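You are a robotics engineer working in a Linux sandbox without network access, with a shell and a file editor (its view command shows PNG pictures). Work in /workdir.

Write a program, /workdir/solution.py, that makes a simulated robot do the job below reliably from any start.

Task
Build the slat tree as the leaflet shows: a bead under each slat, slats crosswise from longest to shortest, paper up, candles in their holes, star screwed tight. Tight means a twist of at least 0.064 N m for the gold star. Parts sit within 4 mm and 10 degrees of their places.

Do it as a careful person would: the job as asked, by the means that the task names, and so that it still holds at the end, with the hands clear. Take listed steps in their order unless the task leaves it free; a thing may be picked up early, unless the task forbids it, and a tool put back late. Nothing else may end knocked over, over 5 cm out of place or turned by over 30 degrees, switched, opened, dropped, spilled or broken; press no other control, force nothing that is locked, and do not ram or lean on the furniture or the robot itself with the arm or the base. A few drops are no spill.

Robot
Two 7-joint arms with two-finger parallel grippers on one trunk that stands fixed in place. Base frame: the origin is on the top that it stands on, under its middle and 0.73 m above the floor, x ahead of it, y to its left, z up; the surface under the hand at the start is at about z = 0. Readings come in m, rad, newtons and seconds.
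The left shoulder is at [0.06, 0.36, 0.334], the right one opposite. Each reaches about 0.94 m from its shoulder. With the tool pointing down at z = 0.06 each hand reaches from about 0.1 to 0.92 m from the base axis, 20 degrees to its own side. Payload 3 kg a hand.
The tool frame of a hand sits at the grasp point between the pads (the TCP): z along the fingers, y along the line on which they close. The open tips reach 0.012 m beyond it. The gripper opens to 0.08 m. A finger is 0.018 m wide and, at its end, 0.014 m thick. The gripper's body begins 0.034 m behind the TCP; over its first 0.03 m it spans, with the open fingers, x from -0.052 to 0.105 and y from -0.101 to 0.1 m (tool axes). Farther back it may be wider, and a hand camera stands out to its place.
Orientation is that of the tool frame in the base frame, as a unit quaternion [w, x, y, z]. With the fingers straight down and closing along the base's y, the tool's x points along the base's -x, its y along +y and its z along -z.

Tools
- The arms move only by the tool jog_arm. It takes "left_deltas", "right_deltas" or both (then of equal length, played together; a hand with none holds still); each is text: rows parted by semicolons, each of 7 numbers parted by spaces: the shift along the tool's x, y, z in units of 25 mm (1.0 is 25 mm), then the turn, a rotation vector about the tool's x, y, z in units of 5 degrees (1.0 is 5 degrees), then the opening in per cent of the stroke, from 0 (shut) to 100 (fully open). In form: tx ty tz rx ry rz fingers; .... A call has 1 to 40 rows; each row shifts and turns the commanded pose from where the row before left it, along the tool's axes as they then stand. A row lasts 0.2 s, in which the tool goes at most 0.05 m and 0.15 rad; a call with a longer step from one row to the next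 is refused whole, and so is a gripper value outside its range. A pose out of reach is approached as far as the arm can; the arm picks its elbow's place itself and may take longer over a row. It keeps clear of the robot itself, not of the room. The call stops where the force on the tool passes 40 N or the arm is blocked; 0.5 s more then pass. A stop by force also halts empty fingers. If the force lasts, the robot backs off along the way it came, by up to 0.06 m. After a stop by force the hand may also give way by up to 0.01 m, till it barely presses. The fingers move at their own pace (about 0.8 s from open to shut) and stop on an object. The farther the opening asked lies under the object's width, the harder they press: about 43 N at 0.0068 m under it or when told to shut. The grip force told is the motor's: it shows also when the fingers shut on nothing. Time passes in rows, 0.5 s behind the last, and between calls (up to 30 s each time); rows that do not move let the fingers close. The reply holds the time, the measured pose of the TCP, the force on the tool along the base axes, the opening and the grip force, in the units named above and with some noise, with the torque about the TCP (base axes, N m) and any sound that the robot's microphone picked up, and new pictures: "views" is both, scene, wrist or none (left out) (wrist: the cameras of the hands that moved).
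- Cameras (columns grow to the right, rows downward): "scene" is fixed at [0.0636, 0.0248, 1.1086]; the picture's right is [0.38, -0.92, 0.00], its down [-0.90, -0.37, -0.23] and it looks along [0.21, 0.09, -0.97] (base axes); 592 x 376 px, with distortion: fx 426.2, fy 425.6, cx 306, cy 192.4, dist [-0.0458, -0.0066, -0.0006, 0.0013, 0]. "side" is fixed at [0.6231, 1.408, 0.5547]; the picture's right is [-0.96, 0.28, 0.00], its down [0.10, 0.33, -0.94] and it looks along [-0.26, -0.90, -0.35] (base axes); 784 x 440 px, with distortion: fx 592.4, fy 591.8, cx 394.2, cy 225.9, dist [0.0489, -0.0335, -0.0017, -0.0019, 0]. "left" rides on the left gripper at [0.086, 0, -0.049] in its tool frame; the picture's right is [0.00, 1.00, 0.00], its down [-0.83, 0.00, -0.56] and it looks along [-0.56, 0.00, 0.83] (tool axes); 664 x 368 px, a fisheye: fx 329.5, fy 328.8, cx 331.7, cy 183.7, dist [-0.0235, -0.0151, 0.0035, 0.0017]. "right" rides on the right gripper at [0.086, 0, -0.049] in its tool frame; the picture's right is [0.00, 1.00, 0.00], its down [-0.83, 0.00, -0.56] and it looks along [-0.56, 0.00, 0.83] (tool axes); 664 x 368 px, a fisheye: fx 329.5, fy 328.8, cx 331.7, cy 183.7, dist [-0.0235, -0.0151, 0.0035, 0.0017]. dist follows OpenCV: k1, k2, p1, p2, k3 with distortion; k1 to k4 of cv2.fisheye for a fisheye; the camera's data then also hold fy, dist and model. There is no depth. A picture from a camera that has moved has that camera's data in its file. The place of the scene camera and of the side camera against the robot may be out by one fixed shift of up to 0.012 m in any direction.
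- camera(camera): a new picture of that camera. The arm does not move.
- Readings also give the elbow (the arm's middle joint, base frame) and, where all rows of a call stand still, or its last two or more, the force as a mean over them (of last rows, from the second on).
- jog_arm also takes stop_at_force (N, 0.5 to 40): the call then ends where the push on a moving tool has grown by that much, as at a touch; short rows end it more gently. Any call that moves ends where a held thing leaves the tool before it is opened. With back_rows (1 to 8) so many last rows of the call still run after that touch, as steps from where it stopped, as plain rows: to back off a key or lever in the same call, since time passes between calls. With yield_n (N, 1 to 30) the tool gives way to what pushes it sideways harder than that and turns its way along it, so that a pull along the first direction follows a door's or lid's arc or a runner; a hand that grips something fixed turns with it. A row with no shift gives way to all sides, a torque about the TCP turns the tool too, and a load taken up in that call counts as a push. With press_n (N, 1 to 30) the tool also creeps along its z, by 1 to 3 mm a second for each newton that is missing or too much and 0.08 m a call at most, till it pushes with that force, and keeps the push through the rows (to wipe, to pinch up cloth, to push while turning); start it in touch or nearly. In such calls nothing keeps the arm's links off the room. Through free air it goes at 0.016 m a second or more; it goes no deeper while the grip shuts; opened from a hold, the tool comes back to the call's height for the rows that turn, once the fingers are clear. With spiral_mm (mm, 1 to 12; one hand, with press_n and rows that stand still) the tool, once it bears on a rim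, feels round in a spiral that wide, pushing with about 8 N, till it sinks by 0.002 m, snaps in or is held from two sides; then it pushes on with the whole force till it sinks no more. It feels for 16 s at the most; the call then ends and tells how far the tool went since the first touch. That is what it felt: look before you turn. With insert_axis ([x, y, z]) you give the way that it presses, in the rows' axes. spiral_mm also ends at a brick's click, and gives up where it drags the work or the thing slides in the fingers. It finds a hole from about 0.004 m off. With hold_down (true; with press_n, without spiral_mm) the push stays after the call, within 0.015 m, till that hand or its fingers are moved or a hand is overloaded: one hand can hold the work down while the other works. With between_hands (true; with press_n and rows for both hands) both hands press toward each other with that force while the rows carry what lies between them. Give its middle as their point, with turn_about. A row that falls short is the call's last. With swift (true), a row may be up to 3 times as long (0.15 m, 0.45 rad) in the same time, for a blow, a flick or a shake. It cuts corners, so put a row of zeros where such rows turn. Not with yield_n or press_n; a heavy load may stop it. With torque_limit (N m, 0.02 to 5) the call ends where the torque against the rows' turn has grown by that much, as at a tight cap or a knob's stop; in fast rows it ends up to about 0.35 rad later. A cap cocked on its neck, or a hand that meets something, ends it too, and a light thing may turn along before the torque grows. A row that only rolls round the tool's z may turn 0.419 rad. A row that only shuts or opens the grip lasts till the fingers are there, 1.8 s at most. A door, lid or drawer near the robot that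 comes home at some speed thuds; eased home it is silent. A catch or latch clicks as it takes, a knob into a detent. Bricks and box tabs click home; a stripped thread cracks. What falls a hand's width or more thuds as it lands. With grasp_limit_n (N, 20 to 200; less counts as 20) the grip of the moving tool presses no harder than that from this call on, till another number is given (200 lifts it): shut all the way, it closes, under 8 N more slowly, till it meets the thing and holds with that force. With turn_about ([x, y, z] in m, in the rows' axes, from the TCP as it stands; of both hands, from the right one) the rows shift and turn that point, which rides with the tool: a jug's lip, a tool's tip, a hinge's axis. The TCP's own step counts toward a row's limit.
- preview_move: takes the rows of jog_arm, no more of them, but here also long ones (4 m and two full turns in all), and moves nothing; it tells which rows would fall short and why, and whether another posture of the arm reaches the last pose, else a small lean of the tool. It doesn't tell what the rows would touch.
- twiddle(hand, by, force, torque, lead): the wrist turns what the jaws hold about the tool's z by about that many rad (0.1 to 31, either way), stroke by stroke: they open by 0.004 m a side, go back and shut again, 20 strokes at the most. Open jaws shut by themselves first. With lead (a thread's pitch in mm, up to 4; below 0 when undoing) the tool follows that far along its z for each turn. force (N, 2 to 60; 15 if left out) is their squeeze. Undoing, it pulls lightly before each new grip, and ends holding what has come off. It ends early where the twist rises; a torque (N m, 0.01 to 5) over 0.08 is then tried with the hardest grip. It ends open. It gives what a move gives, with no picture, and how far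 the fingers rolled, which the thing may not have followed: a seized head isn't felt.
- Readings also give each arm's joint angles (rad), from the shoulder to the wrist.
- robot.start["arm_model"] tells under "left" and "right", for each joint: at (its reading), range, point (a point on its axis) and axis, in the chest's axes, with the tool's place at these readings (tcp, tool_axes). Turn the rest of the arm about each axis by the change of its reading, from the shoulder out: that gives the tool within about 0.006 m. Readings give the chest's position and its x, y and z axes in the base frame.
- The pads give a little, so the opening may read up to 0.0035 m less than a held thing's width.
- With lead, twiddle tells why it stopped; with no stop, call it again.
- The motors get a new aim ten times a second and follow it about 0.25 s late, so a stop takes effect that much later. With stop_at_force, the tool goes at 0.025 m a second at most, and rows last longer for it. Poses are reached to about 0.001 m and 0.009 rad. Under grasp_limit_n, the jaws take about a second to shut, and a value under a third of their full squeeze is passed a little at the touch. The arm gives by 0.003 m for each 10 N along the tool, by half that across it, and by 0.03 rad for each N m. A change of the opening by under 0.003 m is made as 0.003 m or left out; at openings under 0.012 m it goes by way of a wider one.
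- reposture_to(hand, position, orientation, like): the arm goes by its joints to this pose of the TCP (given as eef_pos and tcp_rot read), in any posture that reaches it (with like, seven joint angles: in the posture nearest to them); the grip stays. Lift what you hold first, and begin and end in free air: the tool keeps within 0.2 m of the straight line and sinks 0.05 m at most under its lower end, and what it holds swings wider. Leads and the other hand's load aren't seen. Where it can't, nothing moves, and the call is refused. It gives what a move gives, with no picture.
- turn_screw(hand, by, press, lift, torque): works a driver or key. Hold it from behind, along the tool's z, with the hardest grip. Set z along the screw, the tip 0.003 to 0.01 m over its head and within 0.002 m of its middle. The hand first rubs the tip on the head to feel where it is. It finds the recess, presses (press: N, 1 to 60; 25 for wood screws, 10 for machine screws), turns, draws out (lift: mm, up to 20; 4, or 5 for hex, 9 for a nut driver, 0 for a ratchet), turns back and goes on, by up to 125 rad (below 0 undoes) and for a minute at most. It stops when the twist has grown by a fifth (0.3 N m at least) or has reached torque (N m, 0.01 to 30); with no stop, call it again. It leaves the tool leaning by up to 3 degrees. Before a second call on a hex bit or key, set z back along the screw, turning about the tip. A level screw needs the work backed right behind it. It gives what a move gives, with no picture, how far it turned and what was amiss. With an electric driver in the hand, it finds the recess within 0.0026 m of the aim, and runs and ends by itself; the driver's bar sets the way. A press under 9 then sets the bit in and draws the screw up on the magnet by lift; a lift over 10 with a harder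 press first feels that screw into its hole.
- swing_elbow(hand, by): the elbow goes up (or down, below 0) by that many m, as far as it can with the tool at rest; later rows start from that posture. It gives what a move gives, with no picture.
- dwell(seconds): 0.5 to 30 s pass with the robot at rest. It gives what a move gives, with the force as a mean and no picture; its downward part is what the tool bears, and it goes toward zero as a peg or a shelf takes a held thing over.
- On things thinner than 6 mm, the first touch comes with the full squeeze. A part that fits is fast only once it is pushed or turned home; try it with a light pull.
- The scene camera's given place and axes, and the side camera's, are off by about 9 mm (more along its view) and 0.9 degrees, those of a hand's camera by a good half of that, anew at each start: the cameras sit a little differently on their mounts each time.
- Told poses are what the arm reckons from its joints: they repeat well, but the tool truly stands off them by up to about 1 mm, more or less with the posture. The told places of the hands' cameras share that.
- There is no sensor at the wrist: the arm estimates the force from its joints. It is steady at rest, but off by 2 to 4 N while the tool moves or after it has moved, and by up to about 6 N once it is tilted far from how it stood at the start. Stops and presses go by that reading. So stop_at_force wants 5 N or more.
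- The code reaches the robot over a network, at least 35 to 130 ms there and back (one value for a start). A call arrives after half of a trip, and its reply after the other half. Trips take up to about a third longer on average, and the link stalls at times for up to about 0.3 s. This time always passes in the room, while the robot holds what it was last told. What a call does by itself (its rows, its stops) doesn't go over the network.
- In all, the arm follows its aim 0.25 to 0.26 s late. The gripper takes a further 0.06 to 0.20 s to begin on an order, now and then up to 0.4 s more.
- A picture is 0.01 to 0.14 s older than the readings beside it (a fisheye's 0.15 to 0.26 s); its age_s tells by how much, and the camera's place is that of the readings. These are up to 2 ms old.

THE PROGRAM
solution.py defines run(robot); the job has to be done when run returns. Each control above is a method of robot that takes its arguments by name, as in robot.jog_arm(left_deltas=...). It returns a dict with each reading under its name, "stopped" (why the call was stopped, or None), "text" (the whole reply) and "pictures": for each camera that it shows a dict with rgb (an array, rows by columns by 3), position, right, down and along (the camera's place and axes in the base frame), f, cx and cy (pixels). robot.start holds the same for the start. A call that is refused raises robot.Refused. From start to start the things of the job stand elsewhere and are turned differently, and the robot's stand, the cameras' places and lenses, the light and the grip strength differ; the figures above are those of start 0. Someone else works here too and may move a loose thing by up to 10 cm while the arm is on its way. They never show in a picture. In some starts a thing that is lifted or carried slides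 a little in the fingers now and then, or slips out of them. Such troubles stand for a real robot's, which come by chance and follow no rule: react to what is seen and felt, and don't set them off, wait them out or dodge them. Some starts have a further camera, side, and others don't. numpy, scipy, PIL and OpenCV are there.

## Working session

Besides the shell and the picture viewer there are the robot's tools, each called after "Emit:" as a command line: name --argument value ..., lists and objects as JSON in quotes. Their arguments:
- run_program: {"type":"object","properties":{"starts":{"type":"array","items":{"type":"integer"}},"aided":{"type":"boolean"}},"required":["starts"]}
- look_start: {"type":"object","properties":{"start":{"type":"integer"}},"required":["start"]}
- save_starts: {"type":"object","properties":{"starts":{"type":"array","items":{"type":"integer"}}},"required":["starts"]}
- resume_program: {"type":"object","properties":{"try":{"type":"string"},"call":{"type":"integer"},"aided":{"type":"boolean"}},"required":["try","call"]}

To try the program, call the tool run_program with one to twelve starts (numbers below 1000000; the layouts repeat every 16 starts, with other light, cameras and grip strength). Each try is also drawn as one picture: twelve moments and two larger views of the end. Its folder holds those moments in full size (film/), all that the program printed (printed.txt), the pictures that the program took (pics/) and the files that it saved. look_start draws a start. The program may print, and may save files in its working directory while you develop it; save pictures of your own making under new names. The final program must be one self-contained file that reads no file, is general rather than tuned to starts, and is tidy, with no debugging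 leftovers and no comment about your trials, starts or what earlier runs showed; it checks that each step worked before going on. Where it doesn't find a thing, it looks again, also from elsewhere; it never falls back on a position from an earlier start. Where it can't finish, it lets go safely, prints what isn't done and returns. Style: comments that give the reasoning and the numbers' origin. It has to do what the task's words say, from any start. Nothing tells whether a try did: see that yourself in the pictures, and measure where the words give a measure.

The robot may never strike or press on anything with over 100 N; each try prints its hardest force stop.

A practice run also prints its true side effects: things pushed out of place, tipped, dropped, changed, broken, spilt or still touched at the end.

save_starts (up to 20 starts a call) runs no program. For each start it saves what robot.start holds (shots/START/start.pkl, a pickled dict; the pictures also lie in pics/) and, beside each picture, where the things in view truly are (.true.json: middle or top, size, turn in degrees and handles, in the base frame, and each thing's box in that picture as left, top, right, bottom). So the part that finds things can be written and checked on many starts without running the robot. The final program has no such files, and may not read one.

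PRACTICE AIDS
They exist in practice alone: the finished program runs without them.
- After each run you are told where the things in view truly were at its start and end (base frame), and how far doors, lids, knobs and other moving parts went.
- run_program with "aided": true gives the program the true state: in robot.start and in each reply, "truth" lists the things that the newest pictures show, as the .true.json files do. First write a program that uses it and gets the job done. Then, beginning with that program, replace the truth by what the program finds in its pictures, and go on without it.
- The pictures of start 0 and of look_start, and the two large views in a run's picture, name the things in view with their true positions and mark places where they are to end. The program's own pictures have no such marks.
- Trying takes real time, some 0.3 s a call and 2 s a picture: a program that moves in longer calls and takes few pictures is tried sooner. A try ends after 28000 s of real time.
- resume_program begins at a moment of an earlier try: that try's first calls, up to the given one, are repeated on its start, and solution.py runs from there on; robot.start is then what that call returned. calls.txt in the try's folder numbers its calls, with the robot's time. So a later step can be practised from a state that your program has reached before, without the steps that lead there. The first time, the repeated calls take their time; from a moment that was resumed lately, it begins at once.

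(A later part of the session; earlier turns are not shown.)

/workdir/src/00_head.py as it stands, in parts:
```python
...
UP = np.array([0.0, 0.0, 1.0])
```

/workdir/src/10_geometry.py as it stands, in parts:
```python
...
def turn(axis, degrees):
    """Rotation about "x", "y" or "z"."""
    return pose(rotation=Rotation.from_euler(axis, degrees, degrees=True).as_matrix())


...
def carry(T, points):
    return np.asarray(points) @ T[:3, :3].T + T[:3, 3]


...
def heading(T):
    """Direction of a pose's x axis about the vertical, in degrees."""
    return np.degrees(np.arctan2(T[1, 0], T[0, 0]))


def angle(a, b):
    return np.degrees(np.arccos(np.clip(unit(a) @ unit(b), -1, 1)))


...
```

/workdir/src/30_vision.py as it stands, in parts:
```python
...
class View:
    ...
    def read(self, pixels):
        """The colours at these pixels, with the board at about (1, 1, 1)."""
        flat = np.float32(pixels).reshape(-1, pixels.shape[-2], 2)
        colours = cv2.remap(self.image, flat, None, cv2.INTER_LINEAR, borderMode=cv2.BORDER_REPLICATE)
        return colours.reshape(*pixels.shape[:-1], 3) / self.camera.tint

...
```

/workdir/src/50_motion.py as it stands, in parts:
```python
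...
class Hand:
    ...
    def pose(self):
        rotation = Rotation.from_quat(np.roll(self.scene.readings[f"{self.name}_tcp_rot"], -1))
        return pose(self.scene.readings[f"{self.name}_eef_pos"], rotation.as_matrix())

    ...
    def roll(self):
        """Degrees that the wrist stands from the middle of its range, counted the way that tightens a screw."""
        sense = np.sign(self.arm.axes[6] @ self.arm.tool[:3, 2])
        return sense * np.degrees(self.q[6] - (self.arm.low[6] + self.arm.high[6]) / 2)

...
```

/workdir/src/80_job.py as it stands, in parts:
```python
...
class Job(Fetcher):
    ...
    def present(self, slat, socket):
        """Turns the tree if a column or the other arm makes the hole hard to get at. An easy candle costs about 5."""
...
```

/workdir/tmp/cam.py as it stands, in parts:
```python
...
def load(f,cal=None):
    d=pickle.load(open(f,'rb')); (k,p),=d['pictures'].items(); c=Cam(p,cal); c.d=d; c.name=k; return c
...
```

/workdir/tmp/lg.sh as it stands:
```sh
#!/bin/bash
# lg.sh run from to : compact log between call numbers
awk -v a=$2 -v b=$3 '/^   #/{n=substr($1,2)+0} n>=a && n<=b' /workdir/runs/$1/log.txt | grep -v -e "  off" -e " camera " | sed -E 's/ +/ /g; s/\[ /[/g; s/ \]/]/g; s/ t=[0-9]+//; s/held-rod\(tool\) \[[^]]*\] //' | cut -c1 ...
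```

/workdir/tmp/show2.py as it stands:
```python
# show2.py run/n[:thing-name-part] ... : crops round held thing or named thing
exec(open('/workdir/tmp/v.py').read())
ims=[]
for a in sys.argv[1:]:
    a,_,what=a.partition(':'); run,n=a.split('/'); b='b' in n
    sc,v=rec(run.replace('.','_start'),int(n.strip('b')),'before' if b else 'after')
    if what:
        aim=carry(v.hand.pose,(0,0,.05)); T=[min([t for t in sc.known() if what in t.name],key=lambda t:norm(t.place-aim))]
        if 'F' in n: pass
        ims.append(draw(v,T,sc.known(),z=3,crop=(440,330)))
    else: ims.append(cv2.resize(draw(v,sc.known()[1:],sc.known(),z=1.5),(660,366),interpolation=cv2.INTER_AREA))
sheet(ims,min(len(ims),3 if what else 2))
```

View /workdir/tmp/a.png

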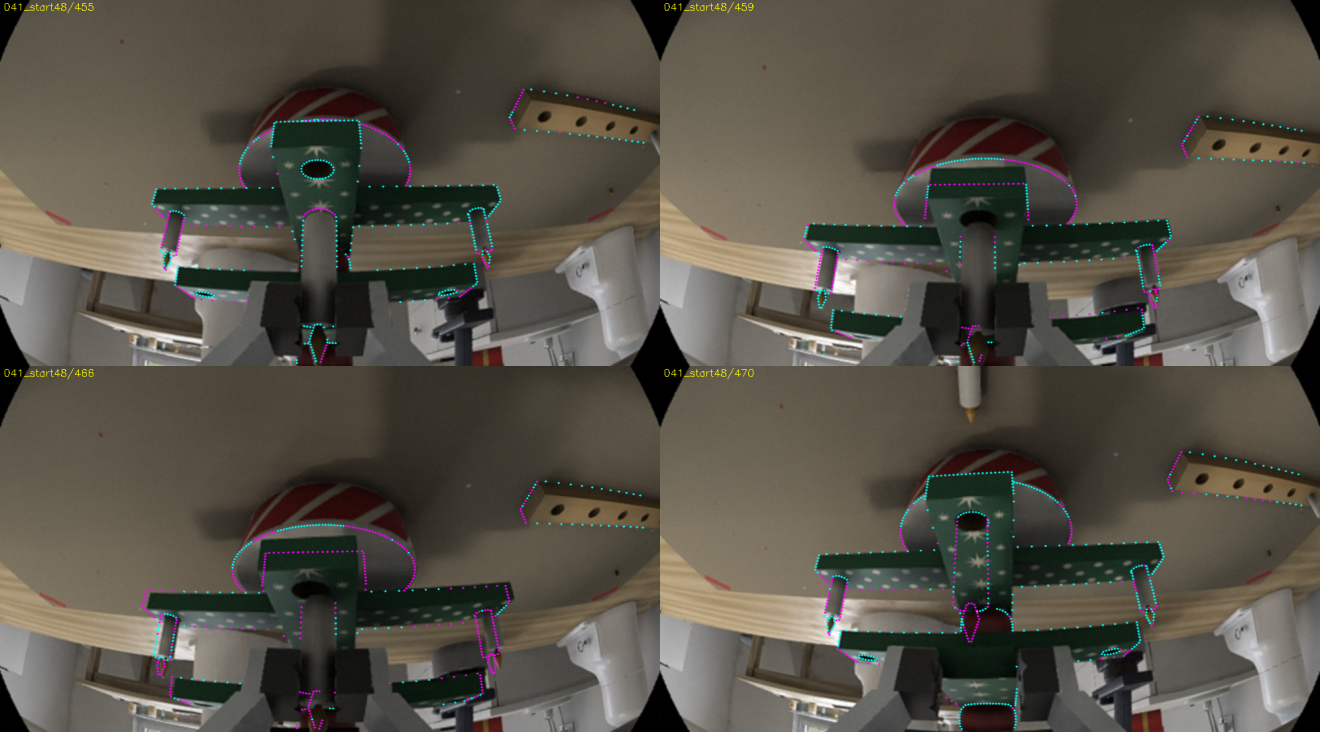

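```bash
cd /workdir && sed -n 80,140p tmp/v.py; cat > tmp/c1.py <<'E'
exec(open('/workdir/tmp/v.py').read())
for s in (48,49,52,53,54,55,56,58):
    run='041_start%d'%s
    for f in sorted(glob.glob(f'/workdir/runs/{run}/v*.pkl')):
        d=pickle.load(open(f,'rb')); hi=int(d['hand']=='right')
        hb,ha=d['before']['hands'][hi],d['after']['hands'][hi]
        if hb[1] is None or hb[1]<16: continue
        r=d['before']['readings']; h=d['hand']
        T=pose(r[h+'_eef_pos'],Rotation.from_quat(np.roll(r[h+'_tcp_rot'],-1)).as_matrix())
        c=lambda g:carry(T@g,(0,0,.0245))
        L=[x for x in d['truth'] if 'candle' in x['name']]
        x=min(L,key=lambda x:norm(c(ha[2])-x['centre'])) if L else None
        if x is None or norm(c(ha[2])-x['centre'])>.02: continue
        R=turn('z',heading(T))[:3,:3]
        print(s,d['n'],h[0],'z%.1f'%(T[2,3]*1000),'before',(c(hb[2])-x['centre'])@R*1000,'after',(c(ha[2])-x['centre'])@R*1000,'tilt %.1f/%s'%(angle((T@ha[2])[:3,2],UP),x['tilt']))
E
python tmp/c1.py
```

```text
            Wt=J.T/(1+((r-J@step)/s)**2)**2; H=Wt@J+np.diag(pr); step=np.linalg.solve(H,Wt@r-pr*prior)
        x+=step[:len(x)]
        for i,(t,*_) in enumerate(cases): P=pose(t.place); t.pose=P@twist(step[len(x)+6*i:][:6])@inv(P)@t.pose; t.outlines=build(*x/1000)
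    print(x,'+-',np.sqrt(np.diag(inv(H))[:len(x)]),'mad %.2f'%np.median(abs(r))); 
    for c,b in zip(cases,base): print('   ',c[2][0].name,(c[0].place-b[:3,3])*1000,'%.1f'%apart(c[0].pose,b)[1],'%.2f'%match([c[0]],c[2],c[3]).share)
    return x
_dev=open('/workdir/tmp/dev.py').read(); exec(_dev[_dev.index('def dump_state'):_dev.index('def flush')])
def rec(run,n,when='after',sc=None):
    """recorded view -> scene, view"""
    d=pickle.load(open(glob.glob('/workdir/runs/%s*/v%04d.pkl'%(run,n))[0],'rb')); own=sc is None; sc=sc or Scene(FakeRobot(0))
    if own: load_state(sc,d[when])
    p=dict(d['pic'],rgb=cv2.imdecode(d['png'],1)[:,:,::-1].copy()); h=sc.hands[d['hand']=='right']
    v=View(p,h.camera,d['blockers']); v.rgb=p['rgb']; v.name='%s/%d'%(run,n); v.hand=h; v.d=d; v.truth=d['truth']; return sc,v
def recs(run): return sorted(int(f[-8:-4]) for f in glob.glob('/workdir/runs/%s*/v*.pkl'%run))
def tru(v,t):
    key=t.name.split()[-1]; c=carry(t.pose,(0,0,.0245 if key=='candle' else 0))
    L=[x for x in v.truth if key in x['name'] and (key!='slat' or abs(x['size'][0]-t.length)<.005)]
    x=min(L,key=lambda x:norm(c-x['centre'])); return c-x['centre'],x
def ckpt(run,n):
    sc=Scene(FakeRobot(0)); load_state(sc,pickle.load(open(glob.glob('/workdir/runs/%s*/ck.pkl'%run)[0],'rb'))[n]); return sc
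48 380 r z126.3 before [ 3.3   0.33 -0.28] after [ 3.27 -0.71 -0.03] tilt 0.6/1
48 385 r z96.4 before [ 2.83 -0.39  0.07] after [ 2.83 -0.39  0.07] tilt 0.2/1
48 388 r z125.7 before [ 2.23 -0.99 -0.63] after [ 2.22 -0.76 -0.16] tilt 0.2/1
48 392 r z97.4 before [ 2.4  -0.32 -0.46] after [ 2.4  -0.32 -0.46] tilt 0.2/0
48 411 l z127.9 before [ 1.64 -0.32  0.39] after [ 1.66 -0.08 -0.2 ] tilt 0.3/0
48 415 l z100.0 before [ 1.06  0.73 -0.08] after [ 1.06  0.73 -0.08] tilt 0.3/0
48 432 r z153.2 before [0.21 1.11 0.81] after [0.13 0.05 0.99] tilt 0.2/0
48 436 r z124.9 before [ 0.53 -0.47  0.69] after [ 0.53 -0.47  0.69] tilt 0.2/3
48 455 l z154.3 before [1.98 0.07 0.99] after [2.01 0.1  0.25] tilt 0.3/1
48 459 l z128.2 before [ 1.69  0.3  -1.85] after [ 1.69  0.3  -1.85] tilt 0.2/7
48 463 l z126.6 before [ 1.76  0.49 -2.45] after [ 1.76  0.49 -2.45] tilt 0.3/11
48 466 l z127.4 before [ 1.61  0.43 -4.64] after [ 1.61  0.43 -4.64] tilt 0.6/8
49 420 r z126.7 before [ 2.39 -0.09  0.  ] after [ 2.23 -1.18  1.43] tilt 0.1/1
49 425 r z96.0 before [ 1.8  -0.89  0.72] after [ 1.8  -0.89  0.72] tilt 0.5/2
49 428 r z123.0 before [ 1.42 -0.99  0.75] after [ 1.41 -1.39  1.26] tilt 0.4/2
49 432 r z96.1 before [ 1.18 -1.42  1.35] after [ 1.18 -1.42  1.35] tilt 0.2/1
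49 451 l z129.0 before [ 1.09 -0.07  0.27] after [0.98 0.66 0.73] tilt 0.9/1
49 455 l z101.9 before [0.76 1.3  0.66] after [0.76 1.3  0.66] tilt 0.1/1
49 487 r z153.1 before [-0.48 -0.12  0.3 ] after [-0.58 -1.06  0.02] tilt 0.1/0
49 491 r z126.1 before [-0.1  -0.66  0.03] after [-0.1  -0.66  0.03] tilt 0.2/0
49 511 l z153.2 before [0.98 0.33 0.89] after [1.   0.28 0.49] tilt 0.4/1
49 515 l z125.3 before [ 0.72  0.44 -0.41] after [ 0.72  0.44 -0.41] tilt 0.2/1
52 328 l z127.1 before [ 1.45 -0.22  0.21] after [ 1.36 -0.61 -0.28] tilt 0.3/1
52 332 l z99.3 before [ 1.26 -1.04 -0.07] after [ 1.26 -1.04 -0.07] tilt 0.2/0
52 349 r z126.2 before [1.28 0.02 0.7 ] after [1.25 1.   1.04] tilt 0.3/1
52 354 r z96.0 before [0.53 0.44 0.84] after [0.53 0.44 0.84] tilt 0.1/2
52 370 r z153.6 before [ 3.04 -0.52  0.9 ] after [ 2.85 -1.11  1.99] tilt 0.2/1
52 375 r z124.9 before [ 2.15 -0.67  1.3 ] after [ 2.15 -0.67  1.3 ] tilt 0.1/0
52 378 r z150.5 before [ 2.33 -0.9   1.9 ] after [-3.79 -1.01 -0.2 ] tilt 4.3/1
52 383 r z123.2 before [-3.25 -1.23 -0.81] after [-3.25 -1.23 -0.81] tilt 0.1/3
52 386 r z123.8 before [-3.13 -1.27 -3.24] after [-3.13 -1.27 -3.24] tilt 0.1/2
52 389 r z124.5 before [-3.62 -1.16 -2.54] after [-3.62 -1.16 -2.54] tilt 0.2/3
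52 408 l z154.3 before [2.06 0.19 0.5 ] after [2.09 0.76 0.72] tilt 0.6/1
52 412 l z125.2 before [1.33 0.25 0.62] after [1.33 0.25 0.62] tilt 0.2/3
53 382 r z125.9 before [ 1.77 -1.79  0.  ] after [ 1.74 -2.73 -0.03] tilt 0.2/2
53 386 r z98.7 before [ 1.47 -2.44 -0.23] after [ 1.47 -2.44 -0.23] tilt 0.3/5
53 403 r z127.4 before [1.5  0.27 0.59] after [1.44 1.46 0.33] tilt 0.3/0
53 407 r z99.8 before [ 1.96  1.63 -0.25] after [ 1.96  1.63 -0.25] tilt 0.1/1
53 424 r z154.2 before [1.08 0.22 0.52] after [-1.05  0.44 -0.49] tilt 5.9/1
53 428 r z126.9 before [-0.81  0.88 -1.17] after [-0.81  0.88 -1.17] tilt 0.2/5
53 448 l z155.8 before [ 1.9  -0.19  0.19] after [1.88 0.08 0.38] tilt 0.2/0
53 452 l z127.2 before [2.45 0.18 0.78] after [2.45 0.18 0.78] tilt 0.1/3
54 416 l z126.6 before [1.34 0.19 0.9 ] after [1.33 0.1  1.04] tilt 0.3/0
54 420 l z99.8 before [ 1.74 -0.04 -0.75] after [ 1.74 -0.04 -0.75] tilt 0.2/3
54 423 l z126.8 before [ 1.14 -0.88 -1.76] after [-1.88 -0.65 -0.24] tilt 1.8/2
54 427 l z97.3 before [-1.46  0.14  0.13] after [-1.46  0.14  0.13] tilt 0.1/1
54 430 l z96.0 before [-1.22 -0.13 -0.16] after [-1.22 -0.13 -0.16] tilt 0.2/6
54 448 r z128.7 before [-0.22 -0.95 -0.41] after [-0.09 -2.3  -0.86] tilt 0.6/1
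54 452 r z101.1 before [-0.25 -1.58 -0.44] after [-0.25 -1.58 -0.44] tilt 0.2/1
54 471 r z153.7 before [-0.46 -0.31 -0.1 ] after [-0.47 -1.46  0.76] tilt 0.0/0
54 475 r z124.5 before [-0.16 -1.4   1.56] after [-0.16 -1.4   1.56] tilt 0.0/1
54 526 r z343.4 before [ 0.34 -0.14 -0.06] after [ 0.34 -0.14 -0.06] tilt 52.5/52
54 530 r z329.3 before [-0.78  0.76  0.69] after [-0.78  0.76  0.69] tilt 32.4/32
54 534 r z341.3 before [-0.89  0.63  0.59] after [-0.89  0.63  0.59] tilt 42.2/42
54 537 r z343.0 before [-1.52 -1.43 -0.11] after [-1.52 -1.43 -0.11] tilt 47.4/47
54 541 r z154.9 before [ 0.17 -0.49 -0.41] after [ 1.92 -0.98 -0.2 ] tilt 0.9/0
54 545 r z126.4 before [ 1.74 -0.39  0.29] after [ 1.74 -0.39  0.29] tilt 0.2/1
55 392 r z128.1 before [ 1.04  0.12 -0.7 ] after [-4.16  0.15 -0.69] tilt 1.6/2
55 396 r z98.2 before [-3.4   0.83 -0.39] after [-3.4   0.83 -0.39] tilt 0.2/6
55 415 l z127.5 before [-0.45  0.57  0.1 ] after [-0.55  0.82 -0.26] tilt 0.3/1
55 419 l z100.5 before [ 0.18  0.39 -0.25] after [ 0.18  0.39 -0.25] tilt 0.6/1
55 452 r z153.4 before [1.48 0.05 0.41] after [ 1.3  -1.48  1.37] tilt 0.1/0
55 457 r z125.3 before [ 0.24 -0.8   0.28] after [ 0.24 -0.8   0.28] tilt 0.5/3
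55 460 r z124.4 before [-0.53 -1.12  0.36] after [-0.53 -1.12  0.36] tilt 0.1/4
55 480 l z153.4 before [ 2.07 -0.6   1.19] after [ 2.09 -0.15  2.43] tilt 0.3/1
55 485 l z126.5 before [ 2.71 -0.27  2.53] after [ 2.71 -0.27  2.53] tilt 0.1/4
55 488 l z153.1 before [2.46 0.49 3.15] after [2.48 0.71 2.83] tilt 0.2/5
55 493 l z124.5 before [1.84 0.26 2.22] after [1.84 0.26 2.22] tilt 0.1/8
55 496 l z150.1 before [1.88 0.13 1.82] after [-4.32 -0.28 -0.01] tilt 3.8/8
55 500 l z125.5 before [-3.38  0.03 -0.14] after [-3.38  0.03 -0.14] tilt 0.1/5
56 517 l z125.7 before [ 2.76 -0.68  0.3 ] after [ 0.32 -1.74  0.04] tilt 4.3/1
56 521 l z98.3 before [-0.11 -1.71  0.07] after [-0.11 -1.71  0.07] tilt 0.3/4
56 541 r z128.5 before [-0.54 -0.91 -0.12] after [-0.53 -0.87 -0.71] tilt 0.7/1
56 545 r z101.3 before [-0.5  -0.51  0.12] after [-0.5  -0.51  0.12] tilt 0.2/1
56 575 r z154.0 before [ 0.92 -0.15  0.61] after [0.92 0.37 0.27] tilt 0.3/1
56 579 r z126.3 before [ 1.04 -0.25 -0.43] after [ 1.04 -0.25 -0.43] tilt 0.1/0
56 620 l z380.3 before [-1.43 -0.37 -0.01] after [-1.43 -0.37 -0.01] tilt 44.8/43
58 360 l z126.1 before [2.41 0.83 0.3 ] after [ 2.4  -0.15  1.07] tilt 0.1/1
58 365 l z97.7 before [ 1.16 -0.72  0.66] after [ 1.16 -0.72  0.66] tilt 0.3/6
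58 368 l z98.4 before [ 1.21 -0.39  0.39] after [ 1.21 -0.39  0.39] tilt 0.5/1
58 386 r z129.0 before [-0.3   0.71  0.58] after [-0.38  1.61  0.2 ] tilt 1.0/1
58 390 r z100.5 before [-0.49  1.49 -0.29] after [-0.49  1.49 -0.29] tilt 0.2/0
58 421 r z154.2 before [0.16 0.35 0.5 ] after [ 0.17  1.31 -0.13] tilt 0.3/1
58 425 r z128.2 before [-0.28  1.33 -0.13] after [-0.28  1.33 -0.13] tilt 0.3/1
58 448 l z154.9 before [ 1.78 -0.02  0.69] after [ 1.83 -0.46 -0.41] tilt 0.7/1
58 452 l z127.2 before [ 1.26  0.41 -0.1 ] after [ 1.26  0.41 -0.1 ] tilt 0.1/2
```

```bash
cd /workdir && for s in 49 52 53 54 55 56 58; do echo == $s; grep -A8 "stop_=12\|stop_at_force=12" runs/041_start$s/log.txt | grep -e "stop_=12" -e "mm slat" -e pressed -e "fit candle" -e TROUBLE | sed -E 's/ +/ /g; s/\[ /[/g; s/ t=[0-9]+//; s/jog_//; s/stopped in row/row/; s/\(left hand.*//; s/\(right hand.*//; s/fit ([0-9]+) mm slat True .* ERR \[.*\]/slat/; s/Tz [-0-9.]+ //; s/stop_=12//' | tr '\n' '|' | sed 's/| #/\n#/g'; echo; done
```

```text
== 49
 #422  r [360.3 176.7 94.2] F [3.6 1.9 5.9] gap 9.9  STOP row 14 | slat tilt 7/7 yaw -1.0| pressed 10.6
#430  r [362.1 174.8 96.3] F [-0.2 0.7 -1.2] gap 9.9  | slat tilt 1/2 yaw 0.2| pressed 2.3
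#453  l [350.3 383.8 101.9] F [0.5 -1.5 0.7] gap 9.9  | slat tilt 1/1 yaw 0.1| pressed 0.7
#489  r [278.7 239. 126.1] F [-0.5 0.9 -1.4] gap 9.9  | slat tilt 1/1 yaw -0.4| pressed -1.6
#513  l [434.8 324.1 125.3] F [2.4 0. -1.3] gap 9.2  | slat tilt 0/0 yaw 0.3| pressed -0.8
#534  r [391.6 217.6 153. ] F [0.9 -1.2 -2.7] gap 9.9  | slat tilt 0/0 yaw 0.0| pressed 0.3
#570  l [386.4 348.7 153.7] F [0. -2.2 -0.6] gap 9.2  | slat tilt 1/1 yaw 0.2| pressed -1.4|
== 52
 #330  l [358.4 335.1 99.4] F [-1.2 0.5 -1. ] gap 9.9  | slat tilt 1/1 yaw 0.4| pressed -1.3
#351  r [360.8 127.9 95.5] F [1.2 -1.2 4.2] gap 9.9  STOP row 14 | slat tilt 1/1 yaw 0.1| pressed -0.5
#372  r [268.9 230.1 125.3] F [-1. -1.7 2.4] gap 9.9  STOP row 11 | slat tilt 7/8 yaw -0.3| pressed 10.7
#380  r [258.3 228.5 120.9] F [-0.3 -0.8 5.4] gap 9.9  STOP row 16 | slat tilt 6/7 yaw -0.3
#384  r [259.8 228.3 123.5] F [-1.1 0.6 -0.3] gap 9.9  | slat tilt 4/5 yaw -0.3
#387  r [260.4 228.3 124.7] F [1.3 -1.4 -0.5] gap 9.9  | slat tilt 1/0 yaw 0.9| pressed -0.1
#410  l [441.1 226.8 125.1] F [0.7 1.4 0.2] gap 9.9  | slat tilt 1/1 yaw 0.0| pressed 0.9
#430  r [351.7 155.6 153. ] F [1.1 -1.8 4.6] gap 9.9  STOP row 13 | slat tilt 7/8 yaw -0.1| pressed 9.9
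#438  r [351.1 153.1 150.3] F [0.1 -0.5 -1.2] gap 9.9  | slat tilt 1/1 yaw -0.6| pressed -0.2
#460  l [352. 303.2 154. ] F [-2.1 2.3 0. ] gap 9.9  | slat tilt 0/0 yaw -0.2| pressed 0.1|
== 53
 #384  r [358.4 283.7 98.7] F [1.7 1.8 0.3] gap 9.8  | slat tilt 1/1 yaw -0.3| pressed 2.2
#405  r [360.4 74.3 99.8] F [-0.1 1.4 -2.1] gap 9.1  | slat tilt 1/1 yaw -0.4| pressed -0.7
#426  r [269.9 179.1 126.5] F [1.5 0.4 -0.9] gap 9.8  | slat tilt 2/1 yaw 1.1| pressed 1.1
#450  l [446.7 177.9 127.3] F [1. 0.8 -0.8] gap 9.8  | slat tilt 0/0 yaw 0.2| pressed 1.4
#470  r [356.5 102.4 152.4] F [0.4 0.4 -1.7] gap 9.8  | slat tilt 0/1 yaw -0.3| pressed -0.5
#490  r [360.6 252.4 153.9] F [1.8 4.2 0.7] gap 9.1  | slat tilt 0/1 yaw -0.2| pressed 1.5|
== 54
 #418  l [353.3 320.9 99.8] F [0.4 -3.1 -1.1] gap 10.0  | slat tilt 4/4 yaw 0.0| pressed 7.3| fit candle True 0.83/0.71 [350.3 315.4 93.3] h-160.8 ERR [-0.2 -2. -0.2] tilt 2/2
#425  l [357. 324.4 97.1] F [0.1 -2.7 -0.6] gap 10.0  | slat tilt 4/5 yaw 0.6
#428  l [356.4 324.6 96.1] F [1.5 -2.7 -1.7] gap 10.4  | slat tilt 0/0 yaw -0.2| pressed -2.2
#450  r [259.1 137.7 101. ] F [0.4 1.9 0.8] gap 10.0  | slat tilt 0/0 yaw 0.2| pressed 0.8
#473  r [385. 187. 124.4] F [-1.2 0.9 -0.5] gap 9.6  | slat tilt 1/0 yaw 0.7| pressed -0.8
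#543  r [226.3 189.1 126.3] F [-0.1 1.3 2.2] gap 10.0  | slat tilt 0/0 yaw -0.5| pressed 0.4
#576  r [364.4 269.5 152.3] F [-0.1 1.4 0.3] gap 10.0  | slat tilt 1/1 yaw 0.5| pressed 0.9
#596  r [243.8 184.7 151.6] F [0.7 0.1 5.6] gap 10.0  STOP row 13 | slat tilt 6/7 yaw 0.1| pressed 7.3
#604  r [241.9 183.6 152.8] F [0.7 0.7 4.3] gap 10.0  | slat tilt 5/6 yaw -0.4
#607  r [242.8 185.2 149.8] F [1.3 0.6 4.4] gap 10.0  STOP row 10 | slat tilt 6/7 yaw -0.0
#611  r [240.5 185.1 149.7] F [-0.6 1.8 6.4] gap 10.0  STOP row 6 | slat tilt 6/7 yaw 0.1| pressed 6.4|
== 55
 #394  r [359.9 172.3 98.2] F [-0.8 1.5 -3.2] gap 9.8  | slat tilt 0/0 yaw 0.0| pressed -2.1
#417  l [359.1 383.9 100.6] F [-2.1 -1.7 -1.7] gap 9.8  | slat tilt 1/1 yaw 0.3| pressed -1.5
#454  r [280. 244. 121.4] F [-4.5 -0.9 0.4] gap 9.8  STOP row 14 | slat tilt 3/3 yaw -0.3
#458  r [281. 243.8 124.4] F [-2.6 0.1 -3.5] gap 9.8  | slat tilt 2/2 yaw -0.4| pressed 1.9
#482  l [441. 319.8 125.5] F [-1. -1.6 2.6] gap 9.8  STOP row 13 | slat tilt 7/7 yaw 0.6| pressed 11.6
#490  l [443.8 320.5 124. ] F [-0.3 -2.7 4. ] gap 9.8  STOP row 12 | slat tilt 7/8 yaw -0.3| pressed 10.4
#498  l [442.8 321.6 125.7] F [-2. -2.4 -0.7] gap 9.8  | slat tilt 1/1 yaw -0.4| pressed -2.5
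#519  r [390.8 215.7 153.9] F [-0.1 0.7 -3.9] gap 9.8  | slat tilt 0/0 yaw -0.3| pressed 0.1
#555  l [395.4 347. 153.7] F [-2.4 0. -2.3] gap 9.8  | slat tilt 0/0 yaw 0.0| pressed 0.4|
== 56
 #519  l [310.1 388.4 98.4] F [-0.9 -0.1 -0.8] gap 9.6  | slat tilt 1/1 yaw 0.1| pressed 1.8
#543  r [308.4 175.3 101.4] F [2.8 -0.1 -1.9] gap 9.6  | slat tilt 0/0 yaw 0.0| pressed 0.8
#577  r [255.8 203.8 126.4] F [3.1 0.3 -3.6] gap 9.6  | slat tilt 1/1 yaw -0.2| pressed -1.8|
== 58
 #362  l [354.5 323.5 94.7] F [0.3 1.2 1. ] gap 9.2  STOP row 12 | slat tilt 3/3 yaw 0.5
#366  l [353.5 323.1 98.3] F [-0.2 -2.3 -1.8] gap 10.0  | slat tilt 1/1 yaw 1.1| pressed -1.1
#388  r [265.1 135.8 100.5] F [-0.8 -0.3 -0.5] gap 10.0  | slat tilt 1/1 yaw 0.5| pressed -1.5
#423  r [230.8 183.9 128.3] F [0.3 -0.3 -1. ] gap 10.0  | slat tilt 1/1 yaw 0.3| pressed -0.0
#450  l [386. 271.2 127.3] F [0. -1.4 -2.2] gap 10.0  | slat tilt 1/1 yaw 0.6| pressed -1.1
#485  r [373.4 268.8 151.3] F [2.6 -0.7 -0.6] gap 10.0  | slat tilt 1/1 yaw 0.3| pressed -1.4
#505  r [250.6 183. 154.2] F [0. -0.8 0.5] gap 10.0  | slat tilt 2/2 yaw -0.0| pressed -2.3|
```

```bash
cd /workdir && tmp/lg.sh 041_start56 455 515 150 | grep -v "repo" | uniq | head -60; echo ......; tmp/lg.sh 041_start56 580 660 150 | grep -v "repo" | uniq | head -70
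```

```text
 fit candle True 0.87/0.78 [357.3 114.1 9.8] h83.4 ERR [2.1 -3.9 0.2] tilt 5/0
 #459 jog_ l [357.5 115.6 105.1] F [0. 1.5 -0.7] Tz -0.08 gap 24.1 
 #460 jog_ l [356.9 115.7 45.1] F [1.2 2.2 1.] Tz 0.14 gap 24.1 stop_=10 
 #461 jog_ l [357. 115.7 45.1] F [1.3 2.3 1.1] Tz 0.15 gap 9.2 
 #462 jog_ l [358.6 115.8 105.1] F [1.2 1.4 -1.8] Tz -0.36 gap 9.2 
 == lay_aside
 #465 jog_ l [194.1 -15.9 35.2] F [1. 1.4 3.9] Tz -0.06 gap 9.2 stop_=6 
 #466 jog_ l [194. -15.2 33.6] F [0.5 1.7 0.3] Tz 0.01 gap 24.1 
 #467 jog_ l [193.5 -16.3 84.1] F [1.4 1. -1.6] Tz -0.22 gap 24.1 
 way candle 1.5s left cost 7.7 grasp 0.8 lean 30 yaw -45
 fit candle True 0.79/1.00 [172.8 7.1 14.5] h-98.1 ERR [-1.9 2.6 10.8] tilt 62/90
 #471 jog_ l [193.4 -13.9 93.1] F [1.5 1.3 -1.3] Tz -0.06 gap 24.1 
 #472 jog_ l [194.5 -14.1 32.3] F [0.6 0.7 1.4] Tz 0.03 gap 24.1 stop_=10 
 #473 jog_ l [195.3 -15.7 35.1] F [0.3 -0.6 6.9] Tz -0.07 gap 0.0 
 #474 jog_ l [195.3 -15.5 35.2] F [0.5 0.9 -1.4] Tz -0.14 gap 24.1 
 #475 jog_ l [194. -13. 90.6] F [0. 2.4 -1.9] Tz -0.22 gap 24.1 
 TROUBLE the fingers missed the candle
 tree 8 0.90/1.22 [308.5 278.9 9.4] h-0.2 tilt 0.06 
 fit rack True 0.73/5.01 [353.8 13.7 9.] h89.8 
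 fit star True 0.75/4.91 [149.1 136.9 22.5] h-67.1 
 fit candle True 0.74/3.23 [351.1 -49.8 11.] h92.8 ERR [-2.3 -43.6 1.5] tilt 1/0
 fit candle True 0.79/3.65 [351.6 -7.9 10.3] h85.6 ERR [-2. -1.7 0.8] tilt 1/0
 fit candle True 0.75/4.05 [351.4 33.9 9.7] h91.0 ERR [-1.9 -2. 0.2] tilt 2/0
 fit candle True 0.74/4.11 [352.2 74.6 10.2] h88.9 ERR [-1.3 -2.4 0.7] tilt 3/0
 fit candle True 0.66/6.00 [171.6 3.1 12.1] h-90.9 ERR [-0.5 1.1 8.7] tilt 64/90
 fit candle True 0.71/2.85 [351.4 -91.8 9.7] h91.9 ERR [-2. -85.6 0.2] tilt 1/0
 surveyed 53s missing [] 12 0
STEP 12 0 call 502 real 1366 cpu 159
 way candle 3.3s left cost 9.5 grasp 0.8 lean 29 yaw 132
 way candle 2.7s left cost 9.5 grasp 0.8 lean 29 yaw 132
 fit candle True 0.63/0.78 0.57/1.00 0.30/0.88 0.50/0.47 0.28/0.64 0.39/1.00 0.59/0.79 0.37/1.00..13 [357.7 72.4 9.7] h98.8 ERR [2.4 -3.4 0.1] tilt 6/
 #510 jog_ l [359.3 76.4 104.4] F [0.1 1.4 0.8] Tz -0.02 gap 24.1 
 #511 jog_ l [357.8 75. 44.3] F [-0.2 2.2 1.3] Tz -0.02 gap 24.1 stop_=10 
 #512 jog_ l [357.8 75. 44.4] F [0. 2.3 1.4] Tz -0.02 gap 9.6 
 #513 jog_ l [358.8 75.7 104.9] F [1. 2.2 -1.5] Tz -0.03 gap 9.6 
......
 #580 jog_ r [255.7 204. 127.4] F [3.2 -0.2 -1.4] Tz 0.07 gap 23.7 
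 #581 jog_ r [255.6 203.6 157.2] F [2.4 -0.1 -2.6] Tz 0.10 gap 23.7 stop_=20 
 tree 1 0.84/0.26 [307.2 275.7 10.] h54.9 tilt 0.07 
 fit candle True 0.92/0.75 [257. 204.7 88.4] h54.7 ERR [-1.2 -1.2 -0.1] tilt 0/1
STEP 12 3 call 583 real 1790 cpu 214
 way candle 1.0s left cost 4.9 grasp 0.0 lean 42 yaw -38
 way candle 1.4s left cost 4.9 grasp 0.0 lean 42 yaw -38
 fit candle True 0.89/1.00 [174.9 5.6 11.4] h-103.1 ERR [0.9 0.6 6.8] tilt 67/90
 way candle 1.2s left cost 4.7 grasp 0.8 lean 37 yaw -47
 fit candle True 0.92/1.00 0.72/1.00 [200.6 -20. 13.9] h140.6 ERR [-6.7 8.3 0.6] tilt 88/90
 way candle 0.8s right cost 14.5 grasp 3.0 lean 0 yaw 135
 fit candle True 0.79/1.00 0.79/1.00 [195.1 -17.4 14.9] h-44.9 ERR [-12. 10.6 -3.1] tilt 99/90
 way candle 0.4s right cost 14.4 grasp 3.0 lean 0 yaw 135
 fit candle True 0.80/1.00 0.78/1.00 0.95/1.00 [172. 5.7 15.1] h165.0 ERR [-0.6 -0.6 1.] tilt 90/90
 way candle 0.4s left cost 23.5 grasp 3.0 lean 0 yaw -45
 fit candle True 0.92/1.00 [174.4 6.1 14.7] h40.8 ERR [1.8 -0.2 -0.4] tilt 93/90
 #612 jog_ l [179.3 0.5 82.4] F [0. 0.2 0.3] Tz -0.01 gap 23.7 
 #613 jog_ l [179.4 0.8 22.6] F [0.6 0.5 0.8] Tz 0.14 gap 23.7 stop_=10 
 #614 jog_ l [179.4 0.8 22.6] F [0.4 0.5 0.8] Tz 0.15 gap 9.6 
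 #615 jog_ l [179.4 1.3 81.3] F [0.7 0.7 -1.] Tz -0.19 gap 9.6 
 == hand_over
 fit candle True 0.69/1.41 [429.3 -1.3 369.2] h77.2 ERR [-0.8 -1.2 0.3] tilt 42/43
 fit candle True 0.91/0.90 [429.2 -1.5 369.1] h77.2 ERR [-0.8 -1.4 0.3] tilt 42/43
 #625 jog_ r [467.2 -83.1 422.] F [0.9 -1.8 -2.4] Tz -0.04 gap 23.7 
 #626 jog_ r [439.4 -24.7 393.9] F [0.5 -0.6 -2.1] Tz -0.03 gap 23.7 stop_=10 
 #627 jog_ r [439.7 -24.4 394.] F [2.3 0.4 -1.3] Tz -0.10 gap 9.6 
 #628 jog_ l [430.2 0.4 380.1] F [-1.5 -1. 0.4] Tz 0.41 gap 23.7 
 #629 jog_ l [406.3 51.5 436.] F [-0.8 -0.1 0.3] Tz 0.28 gap 23.7 
 == lay_aside
 #633 jog_ r [193.1 4.4 33.6] F [1.3 -1.7 -1.1] Tz -0.02 gap 9.6 stop_=6 
 #634 jog_ r [193.1 4.3 33.6] F [-0.4 -1.5 2.2] Tz 0.08 gap 23.7 
 #635 jog_ r [194.1 3.2 82.7] F [-0.7 -2.2 -3.] Tz -0.11 gap 23.7 
 way candle 1.5s left cost 4.9 grasp 0.0 lean 38 yaw 45
 fit candle True 0.80/1.00 [171.5 -18. 13.7] h-7.4 ERR [-1.9 -2.9 10.1] tilt 62/90
 #643 jog_ l [193.2 3.3 91.] F [-0.1 0.6 0.1] Tz 0.11 gap 23.7 
 #644 jog_ l [193.3 3.3 32.8] F [-0.5 0.1 0.5] Tz 0.10 gap 23.7 stop_=10 
 #645 jog_ l [193.8 3.2 34.7] F [0.9 0.6 4.3] Tz 0.00 gap 10.0 STOP stopped in row 1 (left hand): the force on the tool passed its limit at 40 N (the 
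 #646 jog_ l [192.4 3.7 90.1] F [-0.2 0.5 -0.5] Tz -0.21 gap 0.0 
 TROUBLE the candle slipped out of the fingers
```

```bash
cd /workdir && python tmp/show2.py 041.56/470:candle 041.56/588:candle 041.56/592:candle 041.56/642:candle 041.56/596:candle 041.56/600:candle 2>&1 | tail -3; ls runs/041_start56/v0[56]*.pkl | tr '\n' ' ' | sed 's/runs\/041_start56\///g'
```

```text
         ~~~^^^^^^^^^^^^^^^^^^^^^^^^^^^^^^^^^^^^^^^^^^^^^^^^^^^^^^^^^^^^^^^^^^^^^^^^
  File "<string>", line 89, in rec
IndexError: list index out of range
v0502.pkl v0509.pkl v0517.pkl v0521.pkl v0525.pkl v0533.pkl v0541.pkl v0545.pkl v0549.pkl v0555.pkl v0562.pkl v0567.pkl v0575.pkl v0579.pkl v0583.pkl v0591.pkl v0594.pkl v0601.pkl v0604.pkl v0611.pkl v0620.pkl v0622.pkl v0624.pkl v0642.pkl v0650.pkl v0653.pkl v0656.pkl v0659.pkl v0664.pkl v0667.pkl v0671.pkl v0674.pkl v0680.pkl v0683.pkl v0686.pkl v0689.pkl v0694.pkl v0697.pkl 
```

```bash
cd /workdir && python tmp/show2.py 041.56/469:candle 041.56/591:candle 041.56/594:candle 041.56/601:candle 041.56/604:candle 041.56/642:candle 2>&1 | tail -3 || true; ls runs/041_start56/v04[6-9]*.pkl | tr '\n' ' '
```

```text
         ~~~^^^^^^^^^^^^^^^^^^^^^^^^^^^^^^^^^^^^^^^^^^^^^^^^^^^^^^^^^^^^^^^^^^^^^^^^
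  File "<string>", line 89, in rec
IndexError: list index out of range
runs/041_start56/v0470.pkl runs/041_start56/v0478.pkl runs/041_start56/v0481.pkl runs/041_start56/v0484.pkl runs/041_start56/v0487.pkl runs/041_start56/v0492.pkl runs/041_start56/v0495.pkl runs/041_start56/v0499.pkl 
```

```bash
cd /workdir && python tmp/show2.py 041.56/470:candle 041.56/591:candle 041.56/594:candle 041.56/601:candle 041.56/604:candle 041.56/642:candle 2>&1 | tail -3
```

```text
(no output)
```

View /workdir/tmp/a.png

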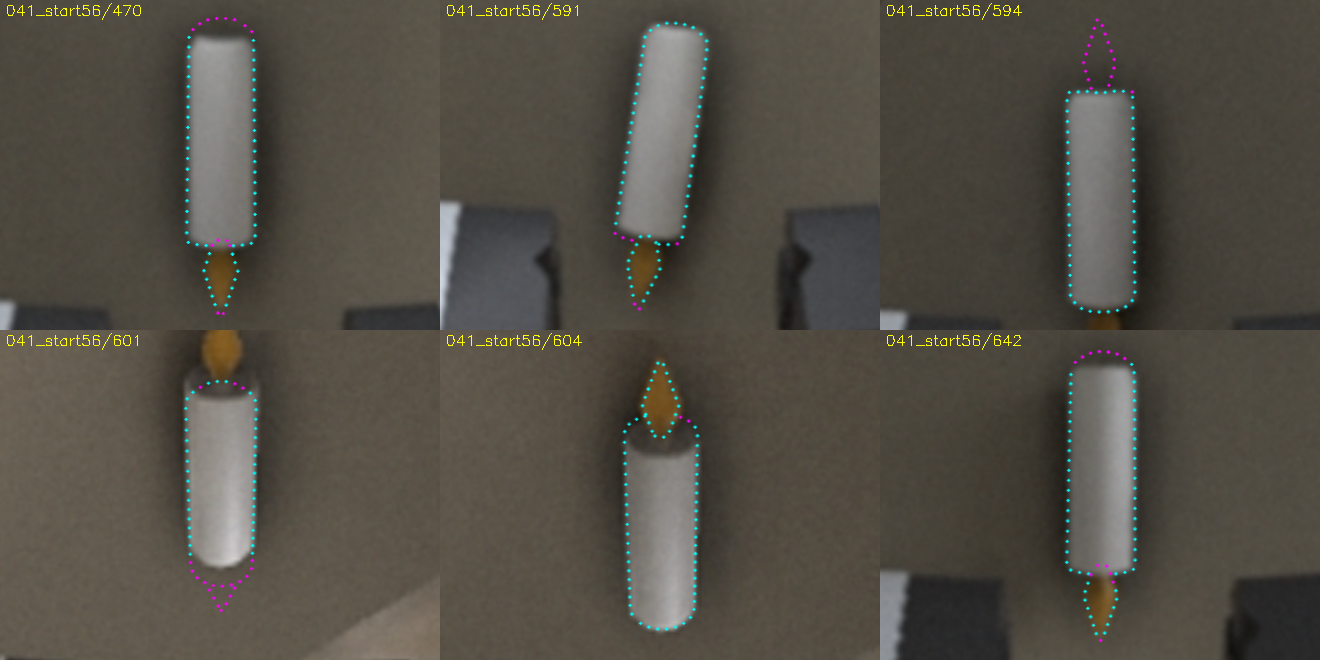

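```bash
cd /workdir
for r in runs/0{32,41}_start*; do grep -B3 "slipped out" $r/log.txt | grep -e "#" -e TROUBLE | grep -v camera | tail -n 3 | sed -E "s/ +/ /g; s/^/$(basename $r)/" | cut -c1-210; done
```

```text
041_start49 #115 jog_ l t=248 [372.2 558.8 23.3] F [ 0.6 -1.6 0.4] Tz -0.12 gap 29.4 
041_start49 #116 jog_ l t=250 [373.2 557.5 80.5] F [ 1. -1.4 -0.6] Tz -0.29 gap 0.0 STOP stopped in row 4 (left hand): the held thing left the tool; the commanded pose is now the measured one 
041_start49 TROUBLE the 230 mm slat slipped out of the fingers
041_start53 #122 jog_ l t=234 [171.4 35.9 18.8] F [-0.2 0.7 2.1] Tz 0.02 gap 29.0 
041_start53 #123 jog_ l t=235 [172.6 26.8 75.7] F [-1.1 -1.3 -2.9] Tz -0.08 gap 0.0 STOP stopped in row 4 (left hand): the held thing left the tool; the commanded pose is now the measured one 
041_start53 TROUBLE the bead slipped out of the fingers
041_start54 #271 jog_ r t=524 [ 330. -226.3 20.4] F [-1.5 1.1 2.9] Tz 0.06 gap 29.6 
041_start54 #272 jog_ r t=525 [ 327.7 -230.1 61.4] F [-1.8 0.9 1. ] Tz -0.02 gap 0.0 STOP stopped in row 4 (right hand): the held thing left the tool; the commanded pose is now the measured one 
041_start54 TROUBLE the 110 mm slat slipped out of the fingers
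041_start56 #645 jog_ l t=1253 [193.8 3.2 34.7] F [0.9 0.6 4.3] Tz 0.00 gap 10.0 STOP stopped in row 1 (left hand): the force on the tool passed its limit at 40 N (the readings are from after the 
041_start56 #646 jog_ l t=1254 [192.4 3.7 90.1] F [-0.2 0.5 -0.5] Tz -0.21 gap 0.0 
041_start56 TROUBLE the candle slipped out of the fingers
```

```bash
cd /workdir && tmp/lg.sh 041_start57 160 192 170 | uniq; python tmp/show2.py 041.57/174:200 041.57/180:200 041.57/186:200
```

```text
 tree 1 0.90/0.37 [358.8 279.1 9.] h0.9 tilt 0.01 
 fit bead True 0.93/0.38 [359.2 278.8 79.2] h-29.0 ERR [0.2 -0.2 0.2] tilt 0/0
STEP 3 0 call 160 real 541 cpu 68
 way bead 2.8s right cost 17.4 grasp 4.5 lean 17 yaw 168
 way bead 1.4s right cost 14.9 grasp 3.0 lean 10 yaw 2
 way 200 mm slat 4.5s left cost 4.6 grasp 1.0 lean 15 yaw 84
 #161 repo r [500.6 -320.7 559.5] F [-0.6 1.1 2.3] Tz 0.16 gap 43.0 
 #162 repo r [399.7 -329.4 539.5] F [-0.4 1.5 2.9] Tz 0.24 gap 43.0 
 #163 repo l [240. 587.4 84.6] F [0.4 0.7 0.4] Tz 0.17 gap 43.2 
 fit 200 mm slat True 0.97/0.59 [239.4 577. 15.5] h83.5 ERR [0.4 -0. 0.5] tilt 2/0 yaw -0.5
 #166 jog_ l [240.2 587. 84.5] F [0.5 0.9 -0.2] Tz 0.16 gap 43.2 
 #167 jog_ l [241.1 587.9 24.5] F [0.1 0.9 0.3] Tz 0.14 gap 43.2 stop_=10 
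 #168 jog_ l [241. 587.8 24.4] F [0.1 0.8 0.2] Tz 0.13 gap 29.3 
 #169 jog_ l [240.3 588.1 83.9] F [0.4 0.5 0.] Tz 0.01 gap 29.3 
 #170 repo l [398.3 413.9 401.4] F [-0.1 0.6 -1.3] Tz 0.08 gap 29.3 
 #171 repo l [369.2 279.5 247.8] F [-0.2 1.2 0.8] Tz 0.10 gap 29.3 
 #172 jog_ l [370.3 234.6 248.2] F [-0.4 1.7 -0.1] Tz 0.02 gap 29.3 
 fit 200 mm slat True 0.71/0.37 0.83/0.32 [359. 234.5 237.5] h4.1 ERR [1. -0.5 1.5] tilt 15/2 yaw 3.1
 tree 1 0.88/0.25 [359.3 279.9 9.1] h0.8 tilt 0.02 grip [8.2 -0.2 13.3]
 #175 jog_ l [367.1 279.3 252.6] F [1.4 -0.8 -0.1] Tz 0.05 gap 29.3 
 #176 jog_ l [367.7 279.9 231.1] F [0.1 0.4 0.4] Tz 0.13 gap 29.3 stop_=6 STOP stopped in row 9 (left hand): the force on the tool changed by as much as was asked; the co
 #177 jog_ l [366.8 280.7 252.7] F [0.6 0.2 -1.1] Tz 0.08 gap 29.3 
 #178 jog_ l [365.1 235.7 253.9] F [-0.2 1.2 0.] Tz 0.06 gap 29.3 
 fit 200 mm slat True 0.83/0.32 [357.7 235.4 240.] h0.8 ERR [0.7 0.4 1.] tilt 1/16 yaw 2.8
 tree 1 0.86/0.27 [359. 280.1 9.1] h0.9 tilt 0.04 grip [7.4 -0. 13.8]
 #181 jog_ l [366.4 280.3 252.1] F [0.2 0.6 -0.7] Tz 0.10 gap 29.3 
 #182 jog_ l [366.3 280.4 223.6] F [-1.1 0.1 1.3] Tz 0.12 gap 29.3 stop_=6 STOP stopped in row 12 (left hand): the force on the tool changed by as much as was asked; the 
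 #183 jog_ l [366.6 280.4 223.8] F [0.7 0. 0.] Tz 0.13 gap 43.2 
 #184 jog_ l [365.1 235.5 253.9] F [0.1 0.3 -1.] Tz 0.10 gap 43.2 
 tree 1 0.67/0.37 [358.9 280.2 9.] h0.7 tilt 0.02 
 fit 200 mm slat False 0.28/0.37 [358.9 280.2 92.7] h0.7 ERR [0.9 0.2 -115.3] tilt 0/15 yaw 0.7
 TROUBLE the 200 mm slat didn't slide down to its place
 #187 repo l [350. 479.3 343.] F [0.3 -0.1 1.4] Tz -0.01 gap 43.2 
 #190 repo l [312.3 386. 329.6] F [1. 0.3 0.] Tz 0.04 gap 43.2 Traceback (most recent call last):
  File "/workdir/tmp/show2.py", line 8, in <module>
    aim=carry(v.hand.pose,(0,0,.05)); T=[min([t for t in sc.known() if what in t.name],key=lambda t:norm(t.place-aim))]
                                         ~~~^^^^^^^^^^^^^^^^^^^^^^^^^^^^^^^^^^^^^^^^^^^^^^^^^^^^^^^^^^^^^^^^^^^^^^^^^^
ValueError: min() iterable argument is empty
```

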